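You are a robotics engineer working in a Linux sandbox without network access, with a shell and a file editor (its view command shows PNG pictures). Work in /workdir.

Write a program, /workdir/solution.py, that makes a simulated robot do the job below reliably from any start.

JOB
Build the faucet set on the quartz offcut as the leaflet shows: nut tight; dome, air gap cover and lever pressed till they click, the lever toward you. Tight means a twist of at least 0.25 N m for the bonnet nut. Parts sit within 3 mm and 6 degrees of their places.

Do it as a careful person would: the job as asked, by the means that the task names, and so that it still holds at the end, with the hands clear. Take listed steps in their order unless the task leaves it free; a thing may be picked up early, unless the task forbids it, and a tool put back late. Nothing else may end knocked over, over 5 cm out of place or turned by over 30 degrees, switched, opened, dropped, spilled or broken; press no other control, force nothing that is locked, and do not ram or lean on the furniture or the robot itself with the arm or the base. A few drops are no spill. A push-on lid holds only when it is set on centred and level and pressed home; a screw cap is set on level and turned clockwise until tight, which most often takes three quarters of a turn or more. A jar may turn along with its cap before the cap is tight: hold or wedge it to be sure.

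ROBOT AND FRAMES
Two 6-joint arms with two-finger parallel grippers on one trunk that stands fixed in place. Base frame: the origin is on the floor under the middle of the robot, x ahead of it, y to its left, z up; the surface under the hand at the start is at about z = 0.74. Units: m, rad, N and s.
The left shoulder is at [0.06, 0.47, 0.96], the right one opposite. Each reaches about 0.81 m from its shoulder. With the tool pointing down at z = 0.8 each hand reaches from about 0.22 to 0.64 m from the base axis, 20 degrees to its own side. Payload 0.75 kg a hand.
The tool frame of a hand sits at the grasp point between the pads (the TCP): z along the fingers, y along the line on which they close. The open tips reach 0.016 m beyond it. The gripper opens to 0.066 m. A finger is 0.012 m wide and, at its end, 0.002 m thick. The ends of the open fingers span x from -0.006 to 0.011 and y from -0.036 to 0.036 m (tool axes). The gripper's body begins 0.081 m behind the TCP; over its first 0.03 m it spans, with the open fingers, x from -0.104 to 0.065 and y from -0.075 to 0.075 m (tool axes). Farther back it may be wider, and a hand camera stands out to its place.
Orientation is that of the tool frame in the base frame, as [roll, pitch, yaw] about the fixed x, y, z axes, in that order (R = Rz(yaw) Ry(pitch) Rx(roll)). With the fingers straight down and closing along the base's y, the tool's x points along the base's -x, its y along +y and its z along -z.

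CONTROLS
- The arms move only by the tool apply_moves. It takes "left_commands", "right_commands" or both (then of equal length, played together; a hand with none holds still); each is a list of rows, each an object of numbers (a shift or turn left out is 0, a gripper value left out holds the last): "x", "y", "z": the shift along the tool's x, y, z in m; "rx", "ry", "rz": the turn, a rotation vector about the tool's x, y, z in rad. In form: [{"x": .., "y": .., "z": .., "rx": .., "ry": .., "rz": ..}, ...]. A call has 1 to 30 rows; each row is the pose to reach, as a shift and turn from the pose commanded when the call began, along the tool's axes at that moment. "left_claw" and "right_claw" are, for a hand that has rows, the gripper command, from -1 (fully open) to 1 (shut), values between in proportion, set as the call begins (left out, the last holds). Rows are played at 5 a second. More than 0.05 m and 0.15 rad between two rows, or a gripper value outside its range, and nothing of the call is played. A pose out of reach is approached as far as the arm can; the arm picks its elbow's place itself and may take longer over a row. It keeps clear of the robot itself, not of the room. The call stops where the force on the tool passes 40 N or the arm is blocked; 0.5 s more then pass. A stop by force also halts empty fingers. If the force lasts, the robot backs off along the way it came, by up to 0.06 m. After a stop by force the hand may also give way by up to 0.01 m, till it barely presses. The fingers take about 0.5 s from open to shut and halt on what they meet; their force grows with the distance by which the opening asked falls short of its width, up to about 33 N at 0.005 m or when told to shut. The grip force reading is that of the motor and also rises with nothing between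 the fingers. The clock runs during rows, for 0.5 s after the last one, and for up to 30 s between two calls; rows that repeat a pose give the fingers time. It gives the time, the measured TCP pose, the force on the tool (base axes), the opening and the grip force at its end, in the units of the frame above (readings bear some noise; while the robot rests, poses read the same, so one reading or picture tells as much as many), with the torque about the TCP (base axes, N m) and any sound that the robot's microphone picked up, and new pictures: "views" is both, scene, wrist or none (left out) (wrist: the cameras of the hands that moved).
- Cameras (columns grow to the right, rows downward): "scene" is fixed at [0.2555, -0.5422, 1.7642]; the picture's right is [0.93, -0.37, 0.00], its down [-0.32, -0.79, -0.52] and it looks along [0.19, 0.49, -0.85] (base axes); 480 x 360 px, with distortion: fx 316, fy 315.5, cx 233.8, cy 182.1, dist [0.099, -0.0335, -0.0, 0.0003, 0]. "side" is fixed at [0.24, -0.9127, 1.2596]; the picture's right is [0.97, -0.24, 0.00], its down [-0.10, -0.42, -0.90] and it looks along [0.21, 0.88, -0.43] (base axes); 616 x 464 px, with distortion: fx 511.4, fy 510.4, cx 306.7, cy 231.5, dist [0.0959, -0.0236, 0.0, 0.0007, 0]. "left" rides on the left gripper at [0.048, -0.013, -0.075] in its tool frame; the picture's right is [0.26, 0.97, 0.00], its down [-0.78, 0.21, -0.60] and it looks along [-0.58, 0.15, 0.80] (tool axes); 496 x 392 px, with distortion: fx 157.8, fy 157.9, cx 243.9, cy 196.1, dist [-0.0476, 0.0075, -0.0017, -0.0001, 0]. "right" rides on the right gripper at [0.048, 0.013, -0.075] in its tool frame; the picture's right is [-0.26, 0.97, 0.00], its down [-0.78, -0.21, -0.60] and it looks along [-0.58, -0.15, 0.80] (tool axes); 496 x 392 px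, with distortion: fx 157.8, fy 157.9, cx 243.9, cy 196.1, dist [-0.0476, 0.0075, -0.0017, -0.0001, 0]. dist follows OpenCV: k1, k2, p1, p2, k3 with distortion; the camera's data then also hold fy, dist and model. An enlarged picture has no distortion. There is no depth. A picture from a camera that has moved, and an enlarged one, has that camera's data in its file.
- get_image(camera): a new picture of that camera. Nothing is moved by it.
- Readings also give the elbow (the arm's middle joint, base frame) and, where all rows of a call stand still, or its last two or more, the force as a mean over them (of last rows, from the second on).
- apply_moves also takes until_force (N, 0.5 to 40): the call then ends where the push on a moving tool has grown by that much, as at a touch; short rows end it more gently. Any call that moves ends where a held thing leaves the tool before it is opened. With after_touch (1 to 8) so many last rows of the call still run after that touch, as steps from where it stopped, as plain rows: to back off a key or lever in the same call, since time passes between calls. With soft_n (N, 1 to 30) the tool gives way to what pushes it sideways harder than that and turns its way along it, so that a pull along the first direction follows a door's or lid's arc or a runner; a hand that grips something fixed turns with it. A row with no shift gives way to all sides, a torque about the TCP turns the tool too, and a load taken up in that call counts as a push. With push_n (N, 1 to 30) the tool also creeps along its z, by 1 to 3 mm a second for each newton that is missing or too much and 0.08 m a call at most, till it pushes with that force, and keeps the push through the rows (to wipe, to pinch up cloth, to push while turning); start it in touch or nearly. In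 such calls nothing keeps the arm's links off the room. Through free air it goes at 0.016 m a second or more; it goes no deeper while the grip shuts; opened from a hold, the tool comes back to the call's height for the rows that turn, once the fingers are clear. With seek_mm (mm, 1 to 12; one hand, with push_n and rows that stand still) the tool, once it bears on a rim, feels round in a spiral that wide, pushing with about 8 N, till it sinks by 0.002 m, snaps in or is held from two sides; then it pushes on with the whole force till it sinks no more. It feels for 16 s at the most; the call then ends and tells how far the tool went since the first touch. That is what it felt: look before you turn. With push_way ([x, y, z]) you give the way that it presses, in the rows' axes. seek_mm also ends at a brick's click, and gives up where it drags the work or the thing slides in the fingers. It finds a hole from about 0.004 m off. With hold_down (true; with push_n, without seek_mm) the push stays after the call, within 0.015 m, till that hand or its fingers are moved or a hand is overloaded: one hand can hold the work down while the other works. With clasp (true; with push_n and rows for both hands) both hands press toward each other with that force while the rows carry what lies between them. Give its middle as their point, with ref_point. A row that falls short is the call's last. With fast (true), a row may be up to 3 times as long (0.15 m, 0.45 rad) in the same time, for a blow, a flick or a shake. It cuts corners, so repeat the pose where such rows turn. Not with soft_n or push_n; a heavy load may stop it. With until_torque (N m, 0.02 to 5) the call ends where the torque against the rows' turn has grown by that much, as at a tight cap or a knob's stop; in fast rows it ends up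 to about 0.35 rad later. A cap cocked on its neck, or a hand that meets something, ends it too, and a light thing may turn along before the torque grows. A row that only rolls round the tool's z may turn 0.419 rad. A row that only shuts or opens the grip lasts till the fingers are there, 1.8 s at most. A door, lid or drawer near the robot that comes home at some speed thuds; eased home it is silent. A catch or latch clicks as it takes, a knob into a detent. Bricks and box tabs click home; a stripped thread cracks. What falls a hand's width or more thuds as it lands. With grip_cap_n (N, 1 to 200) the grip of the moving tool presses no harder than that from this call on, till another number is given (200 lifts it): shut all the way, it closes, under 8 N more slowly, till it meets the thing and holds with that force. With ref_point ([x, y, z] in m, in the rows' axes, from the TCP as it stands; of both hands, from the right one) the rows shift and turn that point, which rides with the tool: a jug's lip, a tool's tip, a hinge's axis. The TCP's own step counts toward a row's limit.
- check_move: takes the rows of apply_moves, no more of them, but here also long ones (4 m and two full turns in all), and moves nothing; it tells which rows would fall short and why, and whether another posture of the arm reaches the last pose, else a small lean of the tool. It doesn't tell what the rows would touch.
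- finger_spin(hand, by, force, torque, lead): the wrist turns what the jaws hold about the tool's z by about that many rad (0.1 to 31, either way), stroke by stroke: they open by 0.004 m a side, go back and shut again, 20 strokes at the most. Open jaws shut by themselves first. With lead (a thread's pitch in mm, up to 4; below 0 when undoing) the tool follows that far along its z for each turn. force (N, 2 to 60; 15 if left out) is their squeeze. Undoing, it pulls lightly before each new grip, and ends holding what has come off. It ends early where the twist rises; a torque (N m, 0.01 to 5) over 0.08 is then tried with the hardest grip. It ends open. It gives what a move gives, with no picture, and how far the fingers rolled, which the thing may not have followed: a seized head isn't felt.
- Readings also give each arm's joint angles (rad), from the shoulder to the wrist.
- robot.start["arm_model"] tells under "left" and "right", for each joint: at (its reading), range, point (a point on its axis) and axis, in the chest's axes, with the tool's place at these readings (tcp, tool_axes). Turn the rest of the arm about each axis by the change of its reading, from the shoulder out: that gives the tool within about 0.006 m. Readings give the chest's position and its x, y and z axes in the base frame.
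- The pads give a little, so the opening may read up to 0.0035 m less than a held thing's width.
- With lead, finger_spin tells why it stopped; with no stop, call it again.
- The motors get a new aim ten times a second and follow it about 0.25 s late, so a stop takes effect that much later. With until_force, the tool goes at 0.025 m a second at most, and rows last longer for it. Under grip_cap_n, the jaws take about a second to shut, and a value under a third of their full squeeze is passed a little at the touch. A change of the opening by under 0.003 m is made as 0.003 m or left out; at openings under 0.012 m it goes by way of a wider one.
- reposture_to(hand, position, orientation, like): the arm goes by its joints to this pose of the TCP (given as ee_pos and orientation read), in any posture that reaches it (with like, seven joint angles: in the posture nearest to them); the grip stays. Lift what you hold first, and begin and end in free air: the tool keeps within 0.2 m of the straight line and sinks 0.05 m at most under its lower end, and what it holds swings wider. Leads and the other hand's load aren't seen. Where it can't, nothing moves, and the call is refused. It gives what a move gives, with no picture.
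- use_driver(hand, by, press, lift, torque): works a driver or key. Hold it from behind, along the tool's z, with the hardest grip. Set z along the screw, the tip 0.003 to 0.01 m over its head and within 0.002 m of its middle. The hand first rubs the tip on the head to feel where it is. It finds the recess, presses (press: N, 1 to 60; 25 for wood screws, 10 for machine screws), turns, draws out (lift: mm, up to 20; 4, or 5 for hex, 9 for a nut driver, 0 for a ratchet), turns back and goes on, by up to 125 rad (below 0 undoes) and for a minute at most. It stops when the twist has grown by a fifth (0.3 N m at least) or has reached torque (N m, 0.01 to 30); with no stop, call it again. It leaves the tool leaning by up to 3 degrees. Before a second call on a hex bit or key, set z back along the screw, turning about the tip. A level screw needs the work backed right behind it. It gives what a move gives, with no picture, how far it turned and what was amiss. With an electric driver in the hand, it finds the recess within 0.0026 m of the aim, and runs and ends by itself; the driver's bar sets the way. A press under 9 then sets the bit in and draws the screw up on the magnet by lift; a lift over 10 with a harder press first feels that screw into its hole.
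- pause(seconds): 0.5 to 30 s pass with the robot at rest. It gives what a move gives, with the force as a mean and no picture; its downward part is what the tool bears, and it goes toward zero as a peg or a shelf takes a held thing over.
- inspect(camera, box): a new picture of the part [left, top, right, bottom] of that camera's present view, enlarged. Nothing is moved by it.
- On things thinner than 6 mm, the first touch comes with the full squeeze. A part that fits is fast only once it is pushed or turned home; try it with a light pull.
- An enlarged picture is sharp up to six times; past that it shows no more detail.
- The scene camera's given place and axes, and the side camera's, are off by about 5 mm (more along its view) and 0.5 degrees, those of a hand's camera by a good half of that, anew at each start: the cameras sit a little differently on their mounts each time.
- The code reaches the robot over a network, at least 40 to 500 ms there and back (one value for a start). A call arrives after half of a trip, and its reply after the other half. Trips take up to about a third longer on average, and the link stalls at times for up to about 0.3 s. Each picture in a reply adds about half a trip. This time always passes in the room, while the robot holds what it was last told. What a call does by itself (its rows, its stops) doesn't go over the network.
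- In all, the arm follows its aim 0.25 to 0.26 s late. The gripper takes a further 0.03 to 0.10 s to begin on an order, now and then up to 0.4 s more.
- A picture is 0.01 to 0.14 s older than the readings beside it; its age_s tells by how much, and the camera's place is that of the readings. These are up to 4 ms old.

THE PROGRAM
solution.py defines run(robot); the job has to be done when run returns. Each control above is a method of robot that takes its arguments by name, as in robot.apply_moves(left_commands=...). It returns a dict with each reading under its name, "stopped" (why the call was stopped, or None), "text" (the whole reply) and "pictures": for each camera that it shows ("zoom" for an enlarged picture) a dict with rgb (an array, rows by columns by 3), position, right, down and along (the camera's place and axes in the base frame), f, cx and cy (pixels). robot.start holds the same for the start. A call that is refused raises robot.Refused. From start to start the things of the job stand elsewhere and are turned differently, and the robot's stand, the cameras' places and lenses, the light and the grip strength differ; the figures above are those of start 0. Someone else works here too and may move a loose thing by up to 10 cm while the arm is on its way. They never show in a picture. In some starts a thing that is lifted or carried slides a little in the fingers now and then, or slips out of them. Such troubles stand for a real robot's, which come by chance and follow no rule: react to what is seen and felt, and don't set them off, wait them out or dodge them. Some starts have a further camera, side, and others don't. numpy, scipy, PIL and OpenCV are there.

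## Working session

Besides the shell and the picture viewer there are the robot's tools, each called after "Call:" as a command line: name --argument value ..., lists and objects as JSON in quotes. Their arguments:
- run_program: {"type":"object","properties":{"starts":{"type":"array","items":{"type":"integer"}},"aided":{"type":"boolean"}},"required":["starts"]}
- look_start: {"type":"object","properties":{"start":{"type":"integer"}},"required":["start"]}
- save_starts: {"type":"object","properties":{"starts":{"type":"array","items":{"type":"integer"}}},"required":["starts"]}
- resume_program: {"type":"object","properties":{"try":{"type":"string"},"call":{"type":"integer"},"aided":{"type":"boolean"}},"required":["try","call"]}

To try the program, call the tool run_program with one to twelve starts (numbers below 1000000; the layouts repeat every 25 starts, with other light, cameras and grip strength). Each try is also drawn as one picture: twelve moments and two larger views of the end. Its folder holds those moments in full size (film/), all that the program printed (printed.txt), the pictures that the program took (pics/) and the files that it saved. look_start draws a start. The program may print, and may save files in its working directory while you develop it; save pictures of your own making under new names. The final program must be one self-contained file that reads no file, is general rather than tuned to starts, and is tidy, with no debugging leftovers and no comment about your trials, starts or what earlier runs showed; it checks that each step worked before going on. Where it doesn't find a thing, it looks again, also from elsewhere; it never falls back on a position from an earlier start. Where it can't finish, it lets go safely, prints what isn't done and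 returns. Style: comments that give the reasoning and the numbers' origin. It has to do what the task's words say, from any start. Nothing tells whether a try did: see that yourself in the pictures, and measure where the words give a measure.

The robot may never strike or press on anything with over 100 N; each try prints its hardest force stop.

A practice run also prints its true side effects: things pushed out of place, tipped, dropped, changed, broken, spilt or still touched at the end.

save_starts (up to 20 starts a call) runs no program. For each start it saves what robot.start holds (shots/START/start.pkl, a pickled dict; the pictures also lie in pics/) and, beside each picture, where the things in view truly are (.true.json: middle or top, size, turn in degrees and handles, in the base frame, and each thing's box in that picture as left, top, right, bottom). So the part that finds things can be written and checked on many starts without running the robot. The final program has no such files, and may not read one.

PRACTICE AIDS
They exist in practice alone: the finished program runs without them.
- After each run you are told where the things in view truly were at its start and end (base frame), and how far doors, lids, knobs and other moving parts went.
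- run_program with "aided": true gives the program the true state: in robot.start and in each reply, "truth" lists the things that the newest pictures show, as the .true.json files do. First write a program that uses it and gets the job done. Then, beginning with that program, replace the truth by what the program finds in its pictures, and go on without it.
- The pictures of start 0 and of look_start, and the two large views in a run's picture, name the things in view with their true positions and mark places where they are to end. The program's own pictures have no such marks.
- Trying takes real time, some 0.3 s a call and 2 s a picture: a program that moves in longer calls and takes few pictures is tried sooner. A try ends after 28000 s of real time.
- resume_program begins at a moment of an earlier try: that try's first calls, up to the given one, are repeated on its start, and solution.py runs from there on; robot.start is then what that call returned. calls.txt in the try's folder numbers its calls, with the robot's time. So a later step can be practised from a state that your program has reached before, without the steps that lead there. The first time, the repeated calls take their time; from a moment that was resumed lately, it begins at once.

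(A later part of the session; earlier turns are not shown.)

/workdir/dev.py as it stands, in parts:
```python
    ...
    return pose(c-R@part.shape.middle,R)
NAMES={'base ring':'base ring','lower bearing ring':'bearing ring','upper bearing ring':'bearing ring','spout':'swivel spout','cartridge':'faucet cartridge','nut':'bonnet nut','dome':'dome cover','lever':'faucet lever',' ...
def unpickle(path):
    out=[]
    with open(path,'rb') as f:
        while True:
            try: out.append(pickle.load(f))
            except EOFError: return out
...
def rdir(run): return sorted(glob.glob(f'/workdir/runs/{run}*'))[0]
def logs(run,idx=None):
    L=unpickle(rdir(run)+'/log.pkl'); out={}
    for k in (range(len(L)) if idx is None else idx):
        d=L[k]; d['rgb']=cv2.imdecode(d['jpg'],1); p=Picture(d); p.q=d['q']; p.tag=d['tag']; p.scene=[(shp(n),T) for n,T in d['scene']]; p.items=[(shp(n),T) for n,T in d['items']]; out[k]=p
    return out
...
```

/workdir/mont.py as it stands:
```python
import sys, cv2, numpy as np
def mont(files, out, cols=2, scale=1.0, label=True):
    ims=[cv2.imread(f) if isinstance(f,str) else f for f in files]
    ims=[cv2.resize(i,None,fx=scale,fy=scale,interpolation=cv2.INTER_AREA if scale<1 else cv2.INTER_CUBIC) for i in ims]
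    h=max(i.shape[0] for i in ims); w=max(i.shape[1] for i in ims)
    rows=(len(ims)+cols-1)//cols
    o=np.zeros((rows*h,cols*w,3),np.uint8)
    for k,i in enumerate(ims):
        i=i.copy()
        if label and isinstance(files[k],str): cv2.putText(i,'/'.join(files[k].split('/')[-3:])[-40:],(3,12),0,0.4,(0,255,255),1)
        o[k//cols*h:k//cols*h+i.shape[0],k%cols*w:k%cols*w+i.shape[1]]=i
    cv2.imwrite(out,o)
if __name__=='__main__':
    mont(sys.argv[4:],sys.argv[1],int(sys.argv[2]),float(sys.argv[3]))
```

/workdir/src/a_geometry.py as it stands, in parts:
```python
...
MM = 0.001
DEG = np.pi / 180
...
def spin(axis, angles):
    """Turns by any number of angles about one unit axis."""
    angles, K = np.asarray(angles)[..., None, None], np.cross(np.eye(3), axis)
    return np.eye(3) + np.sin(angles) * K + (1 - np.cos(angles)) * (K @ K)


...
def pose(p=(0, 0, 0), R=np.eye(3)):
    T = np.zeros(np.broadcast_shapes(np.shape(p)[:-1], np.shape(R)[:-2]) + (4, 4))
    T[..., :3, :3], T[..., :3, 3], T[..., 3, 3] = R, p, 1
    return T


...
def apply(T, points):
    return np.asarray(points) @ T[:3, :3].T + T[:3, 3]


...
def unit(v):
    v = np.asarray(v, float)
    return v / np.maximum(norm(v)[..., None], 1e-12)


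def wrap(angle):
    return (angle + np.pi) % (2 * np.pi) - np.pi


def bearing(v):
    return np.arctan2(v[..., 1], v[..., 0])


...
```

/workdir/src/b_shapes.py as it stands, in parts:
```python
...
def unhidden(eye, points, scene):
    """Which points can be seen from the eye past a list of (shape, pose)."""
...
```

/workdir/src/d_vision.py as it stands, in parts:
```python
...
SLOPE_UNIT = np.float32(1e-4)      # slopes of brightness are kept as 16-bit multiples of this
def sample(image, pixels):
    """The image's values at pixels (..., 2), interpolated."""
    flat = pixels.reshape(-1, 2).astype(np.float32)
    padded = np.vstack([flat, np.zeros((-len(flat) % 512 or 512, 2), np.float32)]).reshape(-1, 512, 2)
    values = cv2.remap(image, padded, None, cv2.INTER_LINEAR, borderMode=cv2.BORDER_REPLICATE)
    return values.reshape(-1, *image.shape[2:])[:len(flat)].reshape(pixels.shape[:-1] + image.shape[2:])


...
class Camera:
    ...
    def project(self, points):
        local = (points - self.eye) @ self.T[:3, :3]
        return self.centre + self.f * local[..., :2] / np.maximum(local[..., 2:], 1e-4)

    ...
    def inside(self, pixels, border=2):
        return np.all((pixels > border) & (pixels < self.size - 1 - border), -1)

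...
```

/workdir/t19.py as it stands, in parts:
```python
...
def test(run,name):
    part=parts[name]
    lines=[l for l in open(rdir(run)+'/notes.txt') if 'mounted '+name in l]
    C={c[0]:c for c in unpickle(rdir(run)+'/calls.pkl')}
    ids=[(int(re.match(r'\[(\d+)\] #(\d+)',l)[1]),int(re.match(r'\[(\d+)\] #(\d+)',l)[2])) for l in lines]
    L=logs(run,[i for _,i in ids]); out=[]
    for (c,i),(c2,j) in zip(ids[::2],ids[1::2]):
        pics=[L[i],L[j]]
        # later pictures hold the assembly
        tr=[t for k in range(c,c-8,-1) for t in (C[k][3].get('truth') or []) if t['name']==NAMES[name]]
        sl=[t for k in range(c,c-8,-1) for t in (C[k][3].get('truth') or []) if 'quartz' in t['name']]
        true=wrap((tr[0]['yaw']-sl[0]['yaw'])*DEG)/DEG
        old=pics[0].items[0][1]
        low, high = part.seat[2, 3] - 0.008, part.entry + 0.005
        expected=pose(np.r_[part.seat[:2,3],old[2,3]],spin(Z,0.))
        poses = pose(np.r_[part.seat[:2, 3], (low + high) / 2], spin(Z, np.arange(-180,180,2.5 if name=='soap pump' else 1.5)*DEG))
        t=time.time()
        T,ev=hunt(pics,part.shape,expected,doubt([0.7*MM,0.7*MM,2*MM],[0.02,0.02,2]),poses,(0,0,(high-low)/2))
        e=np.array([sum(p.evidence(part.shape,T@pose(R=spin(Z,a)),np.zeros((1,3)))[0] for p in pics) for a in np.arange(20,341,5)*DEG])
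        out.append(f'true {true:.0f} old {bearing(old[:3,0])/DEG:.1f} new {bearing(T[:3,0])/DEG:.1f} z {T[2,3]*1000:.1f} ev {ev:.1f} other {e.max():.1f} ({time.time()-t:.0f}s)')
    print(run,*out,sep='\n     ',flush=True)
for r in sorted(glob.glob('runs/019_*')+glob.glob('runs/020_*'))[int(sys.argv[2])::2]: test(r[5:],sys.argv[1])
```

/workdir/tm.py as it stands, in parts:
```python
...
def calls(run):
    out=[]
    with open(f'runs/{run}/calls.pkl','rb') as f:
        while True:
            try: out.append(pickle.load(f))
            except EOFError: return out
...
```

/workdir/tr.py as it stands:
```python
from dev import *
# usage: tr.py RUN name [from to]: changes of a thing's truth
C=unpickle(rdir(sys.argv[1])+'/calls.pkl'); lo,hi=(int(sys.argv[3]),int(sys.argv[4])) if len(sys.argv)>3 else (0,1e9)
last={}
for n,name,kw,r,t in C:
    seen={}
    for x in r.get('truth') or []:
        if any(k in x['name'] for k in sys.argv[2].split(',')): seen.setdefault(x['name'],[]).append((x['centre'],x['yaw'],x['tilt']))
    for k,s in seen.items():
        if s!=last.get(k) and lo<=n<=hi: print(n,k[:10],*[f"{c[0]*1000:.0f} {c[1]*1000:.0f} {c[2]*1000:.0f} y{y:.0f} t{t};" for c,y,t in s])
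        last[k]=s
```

```bash
cd /workdir; cat > t20.py <<'EOF'
from dev import *
import re
def stripes(pictures,T,half=3.5,eps=0.01):
    turns=np.arange(-180,180,0.5)*DEG
    line=np.linspace((-16,0,83.8),(-57,0,82.1),30)*MM
    base=T@pose(R=spin(Z,-bearing(T[:3,0])))
    points=apply(base,line@spin(Z,turns).swapaxes(1,2))
    score=0
    for p in pictures:
        way=unit(points[:,-1:]-points[:,:1]); side=unit(np.cross(way,points-p.eye))
        px=p.project(points[:,:,None]+np.linspace(-half,half,9)[:,None]*MM*side[:,:,None])
        along=unit(px[:,-1:]-px[:,:1])
        dx,dy=(sample(s[...,0],px)*SLOPE_UNIT for s in p.slopes)
        seen=(unhidden(p.eye,points.reshape(-1,3),p.scene).reshape(points.shape[:2])&p.inside(px[:,:,4]))[...,None]
        across=(dx*along[...,1]-dy*along[...,0])*seen
        score=score+(across.mean(1)**2).mean(1)/(((dx**2+dy**2)*seen).mean((1,2))+eps**2)
    return turns,score
D=[]
for run in sorted(glob.glob('runs/019_*')+glob.glob('runs/020_*')):
    run=run[5:]; name='soap pump'
    lines=[l for l in open(rdir(run)+'/notes.txt') if 'mounted '+name in l]
    if not lines: continue
    C={c[0]:c for c in unpickle(rdir(run)+'/calls.pkl')}
    ids=[(int(re.match(r'\[(\d+)\] #(\d+)',l)[1]),int(re.match(r'\[(\d+)\] #(\d+)',l)[2])) for l in lines]
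    L=logs(run,[i for _,i in ids])
    for (c,i),(c2,j) in zip(ids[::2],ids[1::2]):
        pics=[L[i],L[j]]
        tr=[t for k in range(c,c-8,-1) for t in (C[k][3].get('truth') or []) if t['name']==NAMES[name]]
        sl=[t for k in range(c,c-8,-1) for t in (C[k][3].get('truth') or []) if 'quartz' in t['name']]
        true=wrap((tr[0]['yaw']-sl[0]['yaw'])*DEG)/DEG; old=pics[0].items[0][1]; s=f'{run} true {true:4.0f} old {bearing(old[:3,0])/DEG-true:5.1f}'
        for half,eps in ((3,0.01),(4,0.01),(3,0.025)):
            turns,sc=stripes(pics,old,half,eps); k=sc.argmax(); s+=f' | {turns[k]/DEG-true:5.1f} {sc[k]:.2f} {sc[np.abs(wrap(turns-turns[k]))>15*DEG].max():.2f}'
        print(s,flush=True)
EOF
timeout 550 python t20.py
```

```text
019_start150 true  114 old   3.0 |   2.0 1.48 0.55 |   2.0 1.48 0.46 |   2.0 1.38 0.48
019_start150 true   -6 old  -0.1 |  -1.5 1.40 0.37 |  -1.5 1.34 0.34 |  -1.5 1.33 0.31
019_start150 true   -2 old   0.6 |  -0.5 1.23 0.36 |  -1.0 1.16 0.40 |  -0.5 1.16 0.30
019_start150 true   -2 old   0.4 |  -1.0 1.30 0.37 |  -1.0 1.19 0.33 |  -1.0 1.22 0.32
019_start151 true  112 old   1.8 |   1.5 1.55 0.40 |   1.5 1.44 0.31 |   1.5 1.42 0.32
019_start151 true   -3 old   0.5 |   1.0 1.30 0.41 |   1.0 1.26 0.38 |   1.0 1.18 0.34
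019_start151 true   -3 old   0.5 |   1.0 1.23 0.40 |   1.0 1.15 0.35 |   1.0 1.11 0.34
019_start154 true  111 old   4.6 |   4.0 1.66 0.39 |   4.0 1.52 0.34 |   4.0 1.55 0.34
019_start154 true   -6 old  -0.6 |  -1.5 1.71 0.37 |  -2.0 1.52 0.34 |  -1.5 1.63 0.32
019_start154 true    2 old   0.4 |  -1.5 1.51 0.38 |  -1.5 1.44 0.37 |  -1.5 1.44 0.33
019_start154 true    2 old   0.5 |  -1.5 1.52 0.38 |  -1.5 1.43 0.34 |  -1.5 1.45 0.35
020_start178 true  122 old -30.2 |   2.0 1.63 0.48 |   1.5 1.55 0.40 |   2.0 1.50 0.43
020_start178 true  122 old -29.0 |   3.0 1.37 0.44 |   2.0 1.42 0.41 |   3.0 1.25 0.40
020_start178 true  122 old   2.9 |   3.0 1.49 0.45 |   2.5 1.49 0.41 |   3.0 1.37 0.40
020_start178 true   -3 old  -0.5 |  -1.5 1.41 0.36 |  -1.5 1.36 0.38 |  -2.0 1.36 0.33
020_start178 true    1 old   1.1 |   1.0 1.39 0.41 |   0.5 1.25 0.40 |   1.0 1.30 0.35
020_start178 true    1 old  -0.3 |   0.0 1.32 0.49 |  -1.0 1.20 0.38 |   0.0 1.24 0.45
020_start181 true  111 old   3.9 |   3.0 1.73 0.37 |   3.5 1.60 0.33 |   3.0 1.63 0.33
020_start181 true  111 old   3.9 |   3.0 1.69 0.27 |   3.0 1.54 0.26 |   3.0 1.59 0.24
020_start181 true   -7 old   6.4 |  -2.0 1.19 0.38 |  -2.5 1.07 0.34 |  -2.0 1.13 0.33
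020_start181 true   -7 old  -2.7 |  -2.0 1.24 0.33 |  -2.0 1.07 0.32 |  -2.0 1.18 0.30
020_start181 true    4 old   1.6 |   1.0 1.47 0.35 |   0.5 1.22 0.35 |   1.0 1.37 0.33
020_start181 true    2 old   0.1 |   1.0 1.49 0.35 |   1.0 1.28 0.35 |   1.0 1.38 0.33
020_start182 true  123 old   2.9 |   2.0 1.63 0.34 |   2.0 1.63 0.25 |   2.0 1.46 0.25
020_start182 true   -4 old  -0.4 |  -0.5 1.48 0.52 |  -1.0 1.33 0.53 |  -0.5 1.40 0.47
020_start182 true    0 old  -0.5 |  -0.5 1.51 0.46 |  -0.5 1.25 0.49 |  -0.5 1.40 0.42
020_start182 true    0 old  -0.1 |  -0.5 1.46 0.45 |  -0.5 1.23 0.48 |  -0.5 1.37 0.40
020_start183 true   17 old  79.7 | 109.0 0.70 0.32 | 108.0 0.68 0.33 | 109.5 0.54 0.29
020_start184 true  114 old   2.8 |   2.0 1.65 0.41 |   2.0 1.54 0.33 |   2.0 1.55 0.34
020_start184 true   -5 old  -1.0 |  -1.0 1.36 0.45 |  -1.5 1.19 0.38 |  -1.0 1.28 0.40
020_start184 true    0 old   0.2 |   0.5 1.46 0.41 |  -0.5 1.31 0.36 |   0.0 1.38 0.37
020_start184 true    0 old  -0.1 |   0.0 1.45 0.42 |  -0.5 1.32 0.35 |   0.0 1.37 0.37
020_start185 true  112 old -30.8 |   3.0 1.62 0.34 |   3.5 1.52 0.28 |   3.0 1.50 0.30
020_start185 true  112 old   4.1 |   2.5 1.79 0.40 |   3.0 1.73 0.36 |   2.5 1.66 0.35
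020_start185 true   -5 old  -0.5 |  -1.5 1.67 0.35 |  -1.5 1.56 0.32 |  -1.5 1.57 0.27
020_start185 true    0 old   0.8 |  -1.0 1.50 0.36 |  -1.0 1.41 0.34 |  -1.0 1.40 0.31
020_start185 true    0 old   0.7 |  -0.5 1.49 0.38 |  -0.5 1.41 0.32 |  -0.5 1.39 0.33
020_start186 true -145 old   0.4 |   0.5 1.84 0.17 |   0.5 1.76 0.15 |   0.5 1.77 0.15
020_start186 true  -67 old  69.3 |  -2.5 1.61 0.36 |  -2.5 1.57 0.32 |  -2.5 1.56 0.31
020_start186 true  -67 old  69.1 |  -2.5 1.55 0.47 |  -3.0 1.35 0.47 |  -2.5 1.44 0.38
020_start187 true  126 old   4.4 |   2.0 1.76 0.39 |   2.0 1.63 0.41 |   2.0 1.63 0.29
020_start187 true   78 old   1.3 |   0.5 1.77 0.37 |   0.5 1.72 0.30 |   0.5 1.71 0.33
020_start187 true   -4 old  -0.1 |   1.5 1.15 0.40 |   2.0 0.95 0.37 |   1.0 1.02 0.36
020_start187 true    1 old   0.3 |   1.0 1.04 0.35 |  -0.5 0.88 0.33 |   1.0 0.89 0.31
020_start187 true    1 old  -0.6 |   0.5 1.18 0.38 |   0.5 0.97 0.35 |   0.5 1.01 0.34
020_start188 true    0 old   0.3 |  -0.5 1.16 0.40 |  -0.5 1.08 0.35 |  -0.5 1.07 0.36
020_start188 true    0 old   1.0 |  -0.5 1.15 0.43 |  -0.5 1.09 0.34 |  -0.5 1.06 0.38
020_start191 true  114 old -20.6 |   3.0 1.55 0.46 |   3.5 1.52 0.42 |   3.0 1.47 0.39
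020_start191 true   19 old  -4.8 |   0.0 1.47 0.51 |   0.0 1.43 0.45 |   0.0 1.41 0.45
020_start191 true    5 old   1.0 |   0.5 1.43 0.61 |   0.5 1.31 0.54 |   0.5 1.35 0.54
020_start191 true    2 old  -0.2 |  -0.0 1.15 0.55 |  -1.0 1.02 0.48 |  -0.0 1.06 0.49
020_start191 true    2 old  -2.8 |  -1.0 1.15 0.51 |  -1.5 0.99 0.45 |  -1.0 1.07 0.46
020_start194 true  115 old -16.2 |   2.5 1.65 0.31 |   3.0 1.56 0.29 |   2.5 1.53 0.27
020_start194 true   18 old  -3.0 |  -1.0 1.56 0.34 |  -1.0 1.48 0.32 |  -1.0 1.50 0.29
020_start194 true    3 old  -1.1 |  -1.0 1.47 0.34 |  -0.5 1.37 0.28 |  -1.0 1.38 0.32
020_start194 true    3 old   0.3 |   0.5 1.54 0.36 |   0.5 1.39 0.31 |   0.5 1.45 0.34
020_start194 true   -1 old  -0.7 |  -1.0 1.41 0.34 |  -0.0 1.28 0.28 |  -1.0 1.33 0.32
```

```bash
cd /workdir; s(){ awk -F'[][]' -v a=$2 -v b=$3 '$2>=a && $2<=b' runs/020_start$1/notes.txt | grep -v "identify\|seat " | cut -c1-150; timeout 100 python tr.py 020_start$1 "$4" $2 $3 | cut -c1-100 | tr '\n' ' '; echo; }; echo 186; s 186 72 145 base; echo 181; s 181 330 345 cart;  s 181 380 440 nut
```

```text
186
[73]    found shape=BASE_RING like=1.46 ev=26.48 next=[] T=[-74.7 214.9 -42.9   0.1  -0. ]
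[73]    plan legs=[(right  51 51 [0.00 0.00] -45 0.80 0.40)]
[76] #34 sight base ring ev=24.40 like=1.55 off=[-1.5  0.1 -0.8  0.9  1.3 -9.7]
[78] #35 sight base ring ev=27.02 like=1.35 off=[-0.3 -0.2  0.  -1.5 -0.1 -1.9]
[80] at grasp off=[ 0.5  0.4  1.2  4.1  0.7 -7.9]
[81] gripped width=57.00 wanted=58.00 force=32.80
[82]    -> stopped=stopped in row 6 (right hand): the held thing left the tool; the commanded pose is now the measured one heard=None
[82] TROUBLE what=stopped in row 6 (right hand): the held thing left the tool; the commanded pose is now the measured one
[90]    found shape=BASE_RING like=1.53 ev=29.27 next=[] T=[-75.4 213.1 -42.6   5.9  -0.2]
[90]    plan legs=[(right  42 37 [0.00 0.00] -105 1.50 0.20)]
[93] #38 sight base ring ev=27.76 like=1.55 off=[ -1.3  -0.9  -1.4  -0.3  -4.  -25.3]
[95] #39 sight base ring ev=29.30 like=1.53 off=[-0.3 -0.3 -0.   2.3  3.9  1.6]
[102] at grasp off=[ 0.8 -1.2 -1.6 -1.3 -0.2 -5.8]
[103] gripped width=56.80 wanted=58.00 force=33.20
[105] #40 held base ring ev=23.67 off=[ -1.4  -0.1  -0.3  12.8 -25.2  -8.6] w=56.80
[105]    plan legs=[(right  41 35 [0.00 0.00] -105 0.00 0.20)]
[106]    -> stopped=stopped in row 5 (right hand): the held thing left the tool; the commanded pose is now the measured one heard=None
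[106] TROUBLE what=stopped in row 5 (right hand): the held thing left the tool; the commanded pose is now the measured one
[114]    found shape=BASE_RING like=1.52 ev=29.45 next=[1.01] T=[-65.1 226.7 -42.6  15.9  61.1]
[114]    plan legs=[(right  42 58 [0.00 0.00] 0 2.70 0.50)]
[114]    plan legs=[(left  4 11 [-205.00 120.00] -150 0.10 0.10) (right  11 11 [0.00 0.00] -165 0.10 0.10)]
[116] #43 sight base ring ev=29.02 like=1.44 off=[ 0.1 -0.5  0.7  4.5  3.4 -5.7]
[118] #44 sight base ring ev=33.23 like=1.36 off=[ 0.4 -0.2 -0.3 -0.6 -0.4  0.3]
[125] at grasp off=[ -4.6  -3.8  -1.    2.3   2.3 -11.7]
[125] TROUBLE what=the hand doesn't get to the base ring
[132]    found shape=BASE_RING like=1.52 ev=30.15 next=[] T=[-65.2 226.4 -42.2  16.1  62.9]
[132]    plan legs=[(right  42 58 [0.00 0.00] 0 3.30 0.50)]
[132]    plan legs=[(left  16 0 [-205.00 120.00] -165 0.20 0.00) (right  11 11 [0.00 0.00] -165 0.10 0.10)]
[134] #47 sight base ring ev=30.28 like=1.49 off=[  0.5   0.7  -0.   10.7   2.7 -12.6]
[136] #48 sight base ring ev=37.30 like=1.51 off=[ 0.1 -0.1 -0.1 -2.3 14.3 62.1]
[139] at grasp off=[ 0.2  0.2 -0.7  3.7 -0.5 -3.4]
[140] gripped width=56.30 wanted=58.00 force=33.20
[142] #49 held base ring ev=32.04 off=[-1.2  1.   0.   2.6 -5.5 -1.4] w=56.30
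[142]    plan legs=[(left  15 0 [-205.00 120.00] -165 0.00 0.00) (right  11 11 [0.00 0.00] -165 0.10 0.10)]
[144] #50 held base ring ev=31.51 off=[ 0.  -0.  -0.  -0.6 -0.7 -2.1] w=56.10
81 base ring 450 101 765 y-90 t0; 82 base ring 449 98 764 y-90 t6; 98 base ring 449 98 764 y-90 t7; 103 base ring 449 98 765 y-89 t7; 104 base ring 446 96 788 y-89 t7; 106 base ring 459 112 765 y-92 t16; 140 base ring 459 112 765 y-91 t16; 141 base ring 460 112 794 y-91 t16; 142 base ring 460 112 795 y-91 t16; 143 base ring 319 7 774 y38 t0; 144 base ring 319 7 773 y38 t0; 145 base ring 319 5 754 y37 t0; 
181
[331] #124 sight nut ev=30.09 like=1.40 off=[-0.4  0.2  0.1  9.2 14.  -5.2]
[333] at grasp off=[ 0.6 -0.   0.   1.6  4.   3.5]
[334] gripped width=51.20 wanted=52.70 force=33.10
[336] #125 held nut ev=28.64 off=[ 1.   0.4 -0.6  2.7 -8.1 -4.7] w=51.20
[336]    plan legs=[(left  34 36 [0.00 0.00] -75 0.00 0.20)]
[337]    -> stopped=stopped in row 4 (left hand): the held thing left the tool; the commanded pose is now the measured one heard=None
[337] TROUBLE what=stopped in row 4 (left hand): the held thing left the tool; the commanded pose is now the measured one
[345]    found shape=NUT like=1.49 ev=31.92 next=[] T=[-104.  -146.6  -42.2    3.5 -104.9]
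[345]    plan legs=[(right  44 44 [0.00 0.00] -45 0.30 0.30)]

[382] #139 mounted nut ev=27.08 T=[  0.3   0.2  72.8   0.4  -0.2 -61.5]
[382] #140 mounted nut ev=27.08 T=[  0.3   0.2  72.8   0.4  -0.2 -61.5]
[382] sweep arm=left turn=-116.13 tilt=44.00
[385] #141 sight nut ev=17.28 like=1.46 off=[ 0.7 -0.2  0.1  5.7 -1.4 39.9]
[387] #142 sight nut ev=18.74 like=1.22 off=[ -0.2   0.    0.4  -4.9  -5.  -25.2]
[394] at grasp off=[  1.4  -1.4   6.4 -10.4  -5.6   5.7]
[394] TROUBLE what=the hand doesn't get to the nut
[401] #145 mounted nut ev=27.24 T=[  0.3   0.1  72.9   0.5  -0.8 -61. ]
[401] #146 mounted nut ev=27.24 T=[  0.3   0.1  72.9   0.5  -0.8 -61. ]
[401] sweep arm=left turn=-116.13 tilt=44.00
[403] #147 sight nut ev=16.96 like=1.45 off=[  0.6   0.6  -0.2   7.    6.7 -37.1]
[405] #148 sight nut ev=17.76 like=1.26 off=[  0.   -0.1   0.5  -6.   -3.8 -17.3]
[407] at grasp off=[-0.   0.3  0.4 -1.8  0.8  0.4]
[408] #150 mounted nut ev=11.83 T=[ -0.    0.1  73.4   0.4   0.3 -63.3]
[410] gripped width=51.60 wanted=52.70 force=8.50
[413] stroke z=73.43 end=-116.13 M=0.22 off=[ 0.5  0.9 -1.4  5.7 -3.7 -1.3]
[417] #152 mounted nut ev=12.13 T=[  0.    0.1  72.9   0.4   0.2 -61.1]
[418] gripped width=51.90 wanted=52.70 force=9.60
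[421] stroke z=72.92 end=-116.13 M=0.19 off=[ 0.7  0.6  0.1  7.3 -5.5  5.6]
[425] #154 mounted nut ev=12.50 T=[  0.2   0.1  72.4   0.3   0.1 -62. ]
[426] gripped width=52.20 wanted=52.70 force=4.90
[429] stroke z=72.35 end=-116.13 M=0.20 off=[ 0.7  0.9 -1.  12.3 -6.4 -1.3]
[433] #156 mounted nut ev=11.87 T=[  0.1   0.   71.8   0.4   0.1 -60.5]
[434] gripped width=52.40 wanted=52.70 force=10.00
[437] stroke z=71.83 end=-116.13 M=0.21 off=[ 1.1  1.3 -0.7 10.4 -5.9 -3.7]
410 bonnet nut 525 35 893 y93 t0; 411 bonnet nut 525 35 893 y53 t0; 412 bonnet nut 525 35 892 y13 t0; 413 bonnet nut 525 35 892 y-26 t0; 419 bonnet nut 525 35 892 y-66 t0; 420 bonnet nut 525 35 892 y-105 t0; 421 bonnet nut 525 35 892 y-144 t0; 426 bonnet nut 525 35 892 y-145 t0; 427 bonnet nut 525 35 892 y175 t0; 428 bonnet nut 525 35 891 y136 t0; 429 bonnet nut 525 35 891 y97 t0; 434 bonnet nut 525 35 891 y96 t0; 435 bonnet nut 525 35 891 y57 t0; 436 bonnet nut 525 35 891 y17 t0; 437 bonnet nut 525 35 891 y-22 t0; 
```

```bash
cd /workdir; ls; wc -l src/*; cat src/g_plan.py
```

```text
acc.py
base.py
both.sh
cal.pkl
cl.py
dev.py
ev.py
fv.py
lst.py
mk.py
mon.sh
mont.py
old
pics
runs
sh.py
shots
show.py
solution.py
src
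st_poses.pkl
start0
t.py
t10.py
t11.py
t12.py
t13.py
t14.py
t15.py
t16.py
t17.py
t18.py
t19.py
t2.py
t20.py
t3.py
t4.py
t5.py
t6.py
t7.py
t8.py
t9.py
tm.py
tr.py
v
x
    98 src/a_geometry.py
   188 src/b_shapes.py
    96 src/c_models.py
   281 src/d_vision.py
   302 src/e_arm.py
   136 src/f_parts.py
   201 src/f_search.py
   261 src/g_plan.py
   226 src/h_eyes.py
   341 src/i_hands.py
    14 src/j_run.py
  2144 total


# ----------------------------------------------------------------------------
# The workplace: what stands in the way, ways round it, and plans to bring a
# part to its seat
# ----------------------------------------------------------------------------

# A carry: by which arm and grasp, where to, and whether that is the seat.
Leg = namedtuple("Leg", "arm grasp site final")


class Workplace:
    def __init__(self, robot):
        self.robot = robot
        self.arms = [Arm(robot, "left"), Arm(robot, "right")]
        self.parts = kit()
        self.leaflet = [(LEAFLET, pose(y * Y)) for y in (-0.2, 0.2)]     # till it is found: wherever it may be
        # The part in a hand: which, its pose in the tool's frame, and the grasp that was aimed at.
        self.held, self.hold, self.grasp, self.holder = None, None, None, None

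    def scene(self, without=None):
        """Everything solid, as (shape, pose)."""
        parts = [(part.shape, part.T) for part in self.parts if part.T is not None and part is not without]
        return [(SLAB, IDENTITY), (STANDS, IDENTITY)] + self.leaflet + parts

    def cloud(self, without=None):
        return np.vstack([apply(T, shape.cloud) for shape, T in self.scene(without)])

    @staticmethod
    def headroom(arm, tools, opening=WIDEST):
        """How far the hand is above the board or the table, and off the robot's own base."""
        corners = np.vstack([fingers(round(opening / MM)).hull[::12], arm.palm.hull[::4]]
                            + [hull.corners for hull in arm.palm.solids + fingers(round(opening / MM), 2).solids])
        points = corners @ tools[..., :3, :3].swapaxes(-1, -2) + tools[..., None, :3, 3]
        # By check_move, the arm keeps the hand beyond x = 0.2 m or above z = 0.85 m.
        x, _, z = np.moveaxis(apply(arm.root @ inverse(arm.base), points), -1, 0)
        return np.minimum(points[..., 2] - floor(points), np.maximum(x - 0.205, z - 0.855)).min(-1)

    @staticmethod
    def room(arm, tool, cloud, opening=WIDEST, limit=0.04):
        """How far the hand is from the nearest point of the cloud."""
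        return gap(fingers(round(opening / MM)).solids + arm.palm.solids, tool, cloud, limit)

    def travel(self, arm, goal, opening=None):
        """Goes to a posture, raising the arm at the shoulder as far as it takes
        to pass over everything."""
        for other in self.arms:
            if other is not arm and not other.parked and goal is not PARKED:
                self.travel(other, PARKED)
        cloud = self.cloud(self.held)
        tree = cKDTree(cloud)

        def clearances(q):
            tools = arm.tool(q)
            room = np.minimum([self.room(arm, tool, cloud, max(arm.width, opening or 0)) for tool in tools], self.headroom(arm, tools))
            if self.held and arm is self.holder:
                points = np.array([apply(tool @ self.hold, self.held.shape.cloud[::5]) for tool in tools])
                room = np.minimum(room, np.minimum(tree.query(points, distance_upper_bound=0.05)[0],
                                                   points[..., 2] - floor(points)).min(1))
            return room

        # The ends may be tight; elsewhere 25 mm cover the lag and corners cut.
        ends = np.array([arm.q, goal])
        tight, places = clearances(ends), arm.tool(ends)[:, :3, 3]
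        routes = []
        for height in -1, 0.06, 0.11, 0.16, 0.21, 0.27:
            tops = ends.copy()
            tops[:, 1] -= np.maximum(height - places[:, 2], 0) / norm((places - arm.base[:3, 3])[:, :2])
            corners = np.array([ends[0], tops[0], tops[1], ends[1]])
            q = np.vstack([np.linspace(a, b, 2 + int(np.abs((b - a) * [1, 1, 1, 0.4, 0.4, 0.4]).max() / 0.025))
                           for a, b in zip(corners, corners[1:])])
            away = norm(arm.tool(q)[:, None, :3, 3] - places)
            shortfall = (np.minimum((tight - 3 * MM + 0.25 * away).min(1), 25 * MM) - clearances(q)).max()
            routes.append((shortfall, [c for before, c in zip(corners, corners[1:]) if np.any(c != before)]))
            if shortfall <= 0:
                break
        arm.follow(min(routes, key=lambda route: route[0])[1] or [goal], rest=1, opening=opening)
        if np.abs(arm.q - goal).max() > 0.1:
            raise Trouble(f"the {arm.side} arm falls short")

    def viewpoints(self, arm, point, distances, slants=(0, 20, 40, 55)):
        """Postures, best first, from which the hand camera sees a point past its
        fingers: it does along the tool's z."""
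        azimuth = bearing(point - arm.base[:3, 3])
        distance, slant, turn, roll = (grid.ravel() for grid in np.meshgrid(
            distances, np.array(slants) * DEG, np.arange(-90, 91, 30) * DEG, [0, -0.8, 0.8]))
        R = pointing(azimuth + turn, slant - 0.1, roll)
        eyes = point - distance[:, None] * (R @ unit([-0.1, 0, 1]))
        tools = pose(eyes - R @ arm.mount[:3, 3], R)
        q = arm.joints(tools)
        cost = awkwardness(q) + 0.1 * np.abs(turn) + 0.1 * np.abs(roll) + distance
        cloud = self.cloud(self.held)
        for k in np.argsort(cost):
            if (np.isfinite(cost[k]) and self.headroom(arm, tools[k]) > 0.04 and self.room(arm, tools[k], cloud) > 0.035
                    and unhidden(eyes[k], point[None], self.leaflet)[0]):
                yield q[k]

    def stagings(self, part):
        """Free places to set a part down for a new grip: near the middle of each
        arm's reach, and between the two, where the other arm can take over."""
        tree = cKDTree(self.cloud(part)[:, :2])
        spots = np.array([(x, y, 0) for x in (-205, -100, -40, 20) for y in range(-400, 401, 40)]) * MM
        spots[:, 2] = floor(spots)
        poses = []
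        for anchor in apply(self.arms[1].base @ inverse(self.arms[1].root), [(0.34, 0, 0), (0.42, 0.3, 0), (0.42, -0.3, 0)]):
            found = 0
            for spot in spots[np.argsort(norm((spots - anchor)[:, :2]))]:
                free = []
                for T in (pose(spot, spin(Z, yaw)) @ rest for rest in part.rests() for yaw in YAWS):
                    points = apply(T, part.shape.cloud[::7])
                    low = points[points[:, 2] < spot[2] + 14 * MM]
                    margin = low[:, None] + 8 * MM * np.array([X, -X, Y, -Y])
                    if (tree.query(points[:, :2])[0].min() > 25 * MM and np.all(floor(margin) == spot[2])
                            and low[:, 0].min() > TABLE_EDGE * MM + 0.03):
                        free.append(T)
                poses += free
                found += bool(free)
                if found == 2:
                    break
        return poses

    def efforts(self, arm, tools, rise, opening):
        """The awkwardness of tool poses and of lifting from them; endless where
        the hand would be in the table."""
        effort = np.full(len(tools), np.inf)
        for rows in np.array_split(np.flatnonzero(tools[:, 2, 2] < 0.2), 1 + len(tools) // 3000):
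            effort[rows] = awkwardness(arm.joints(tools[rows]))
            rows = rows[np.isfinite(effort[rows])]
            effort[rows] = (effort[rows] + awkwardness(arm.joints(raised(tools[rows], rise[rows])))) / 2
            effort[rows[self.headroom(arm, tools[rows], opening) < -0.7 * MM]] = np.inf
        return effort + 0.4 * angle_between(tools[:, :3, 2], -Z) ** 2

    def makeshifts(self, part):
        """Grasps for a part that lies badly, far off or hemmed in: on any of its
        bands and up to 22 degrees askew. They only serve to fetch it."""
        R = pointing(*(grid.ravel() for grid in np.meshgrid(YAWS, TILTS[4:11], np.arange(-90, 91, 15) * DEG)))
        cloud, grasps = self.cloud(part), []
        cloud = cloud[norm(cloud - part.middle) < 0.3]
        for hold in part.bands * bool(part.weight):
            askew = np.abs(R[:, :, 1] @ part.T[:3, :3] @ hold.axis)
            for pad in PAD, PINCH:
                tools, opening = pose(apply(part.T, hold.centre) - R @ pad, R), min(2 * hold.radius + 0.012, WIDEST)
                for arm in self.arms:
                    cost = self.efforts(arm, tools, np.full(len(R), part.lift), opening) + 8 * askew ** 2 + 4 * R[:, 2, 1] ** 2
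                    good = (grasp for k in np.argsort(cost) if cost[k] < np.inf and askew[k] < 0.38
                            and self.room(arm, tools[k], cloud, opening, 6 * MM) > MM
                            for grasp in grasps_on(part.shape, hold, part.T[:3, :3].T @ R[k], pad, 1.5 + 16 * askew[k] ** 2, False, 12))
                    grasps += islice(good, 12)
        return grasps

    def plan(self, part, shunned=(), direct=True):
        """The first leg of the cheapest way to the seat, if there is one with up to
        two stops for a new grip. A part in the hand starts out with the grip as it is."""
        grasps = part.grasps + ([self.grasp._replace(pose=inverse(self.hold))] if self.held else [])
        cost, leg = self.search(part, grasps, [], shunned, direct)
        # A leg costs 2, so a stop can only pay against a dearer plan.
        if cost > 4.5:
            grasps = grasps if self.held else grasps + self.makeshifts(part)
            cost, leg = self.search(part, grasps, self.stagings(part), shunned, direct)
        return leg

    def search(self, part, grasps, stagings, shunned, direct):
        """Reach is worked out for all grasps at all sites at once. Collisions take
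        longer, so only the plan in the lead is checked for them, till one stays
        in the lead."""
        poses, pads, widths, openings, costs, firm = map(np.array, zip(*grasps))
        yaws = [0] if part.facing == "keyed" else YAWS
        sites = np.array([self.holder.tool() @ self.hold if self.held else part.T]
                         + [part.seat @ pose(R=spin(Z, yaw)) for yaw in yaws] + stagings)
        final = np.arange(1, 1 + len(yaws))
        rise = np.full(len(sites), part.lift)
        rise[final] = part.clear - part.seat[2, 3] + 12 * MM
        drop = overreach(poses) * firm * (np.arange(len(sites)) > 0)[:, None]
        # Round parts give the same tool pose many times over; each is judged once.
        keys = (sites.swapaxes(1, 2) @ np.sin(np.arange(16) ** 2).reshape(4, 4)).reshape(-1, 16) @ poses.reshape(-1, 16).T
        _, first, same = np.unique((keys + drop).round(11), return_index=True, return_inverse=True)
        same = same.reshape(keys.shape)

        def tools(k):
            s, g = divmod(first[k], len(grasps))
            return raised(sites[s] @ poses[g], drop[s, g])

        chunks = np.array_split(np.arange(len(first)), 1 + len(first) // 10000)
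        cost = np.array([np.concatenate([self.efforts(arm, tools(k), rise[first[k] // len(grasps)], openings.max())
                                         for k in chunks])[same] for arm in self.arms]) + costs / 2
        # A pinch hardly resists turning about the line between the fingertips.
        offset = part.centre - (poses[:, :3, :3] @ pads[..., None])[..., 0] - poses[:, :3, 3]
        cost += (part.weight * (sites[:, 2, :3] @ np.cross(poses[:, :3, 1], offset).T) / 0.015) ** 2
        cost[:, final] += np.where(firm, 0, np.inf)
        if part.facing == "swivels":
            cost[:, final] += (0.6 * (np.abs(yaws) > 0.01) + 0.6 * np.abs(yaws))[:, None]
        starts = sites[0] @ poses
        cost[:, 0] += 4 * starts[:, 2, 1] ** 2       # the fingers come down best when they close level
        for arm, tool in shunned:
            cost[self.arms.index(arm), 0] += 1.5 * (norm(rotvec(inverse(starts) @ tool)) < 20 * DEG)
        checked = set()
        if self.held:
            a = self.arms.index(self.holder)
            cost[:, 0] = np.inf
            cost[a, 0, -1] = 0
            checked.add((a, same[0, -1]))

        # What the part will rest on is left out: the fingertips are meant to come close to it.
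        cloud = self.cloud(part)
        aside = norm(cloud[:, :2] - part.seat[:2, 3])
        tree = cKDTree(cloud[(aside > 0.035) & (cloud[:, 2] > MM)])
        cloud = cloud[(aside > 0.05) | (cloud[:, 2] > max(part.seat[2, 3], 0) + MM)]
        for s in final:
            cost[:, s] += np.inf if tree.query(apply(sites[s], part.shape.cloud))[0].min() < 8 * MM else 0

        while True:
            total, legs = self.cheapest(cost, final, direct)
            fresh = {(a, same[s, g]): g for a, g, *ends in legs for s in ends if (a, same[s, g]) not in checked}
            if not legs:
                return total, None
            if not fresh:
                note("   plan", legs=[(self.arms[a].side, "" if firm[g] else "makeshift", int(np.arccos(-(sites[s0] @ poses[g])[2, 2]) / DEG), int(np.arccos(-(sites[s1] @ poses[g])[2, 2]) / DEG), (sites[s1][:2, 3] * 1000).round().tolist(), int(bearing(sites[s1][:3, 0]) / DEG), round(cost[a, s0, g], 1), round(cost[a, s1, g], 1)) for a, g, s0, s1 in legs])
                a, g, _, s = legs[0]
                return total, Leg(self.arms[a], grasps[g], sites[s], s in final)
            for (a, k), g in fresh.items():
                near = cloud[norm(cloud - apply(tools(k), -0.08 * Z)) < 0.2]
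                room = min(self.room(self.arms[a], raised(tools(k), h), near, w, 6 * MM)
                           for h, w in ((0, widths[g]), (0, openings[g]), (0.015, openings[g]), (0.035, openings[g])))
                cost[a, same == k] += np.inf if room < -0.5 * MM else 3 * (1 - room / (6 * MM)) ** 2
            checked |= set(fresh)

    @staticmethod
    def cheapest(cost, final, direct):
        """The least cost and its legs (arm, grasp, from, to), for costs by arm, site and grasp; site 0 is the start."""
        best, least = [], np.inf
        resting, history = np.r_[0, np.full(cost.shape[1] - 1, np.inf)], []
        for _ in range(3):
            taking = resting[:, None] + cost
            origin = taking.argmin(1)
            arriving = (taking.min(1)[:, None] + cost + 2).transpose(1, 0, 2).reshape(cost.shape[1], -1)
            history.append((origin, arriving.argmin(1)))
            resting = arriving.min(1)
            if resting[final].min() < least and (direct or len(history) > 1):
                site, least, best = final[resting[final].argmin()], resting[final].min(), []
                for origin, choice in reversed(history):
                    a, g = divmod(choice[site], cost.shape[2])
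                    best.insert(0, (a, g, origin[a, g], site))
                    site = origin[a, g]
            resting[:final[-1] + 1] = np.inf
        return least, best

    def sweep(self, part, grasps, turn):
        """The arm and grasp that can turn a mounted part farthest about its axis,
        up to the given turn, and how far that is."""
        steps = np.linspace(0, turn, 2 + int(abs(turn) / (5 * DEG)))
        tools = (part.T @ pose(R=spin(Z, steps)))[:, None] @ np.array([grasp.pose for grasp in grasps])
        cloud, choices = self.cloud(part), []
        for arm in self.arms:
            effort = awkwardness(arm.joints(tools)).T
            for g, count in enumerate(np.cumprod(effort < 0.9, 1).sum(1)):
                if count > 1:
                    choices.append((effort[g, :count].mean() + grasps[g].cost - count / 4, arm, g, count))
        for _, arm, g, count in sorted(choices, key=lambda choice: choice[0]):
            if all(self.room(arm, tool, cloud, grasps[g].opening, 6 * MM) > 3 * MM for tool in tools[:count, g]):
                return arm, grasps[g], steps[count - 1]
        raise Trouble(f"no hand can turn the {part.name}")
```

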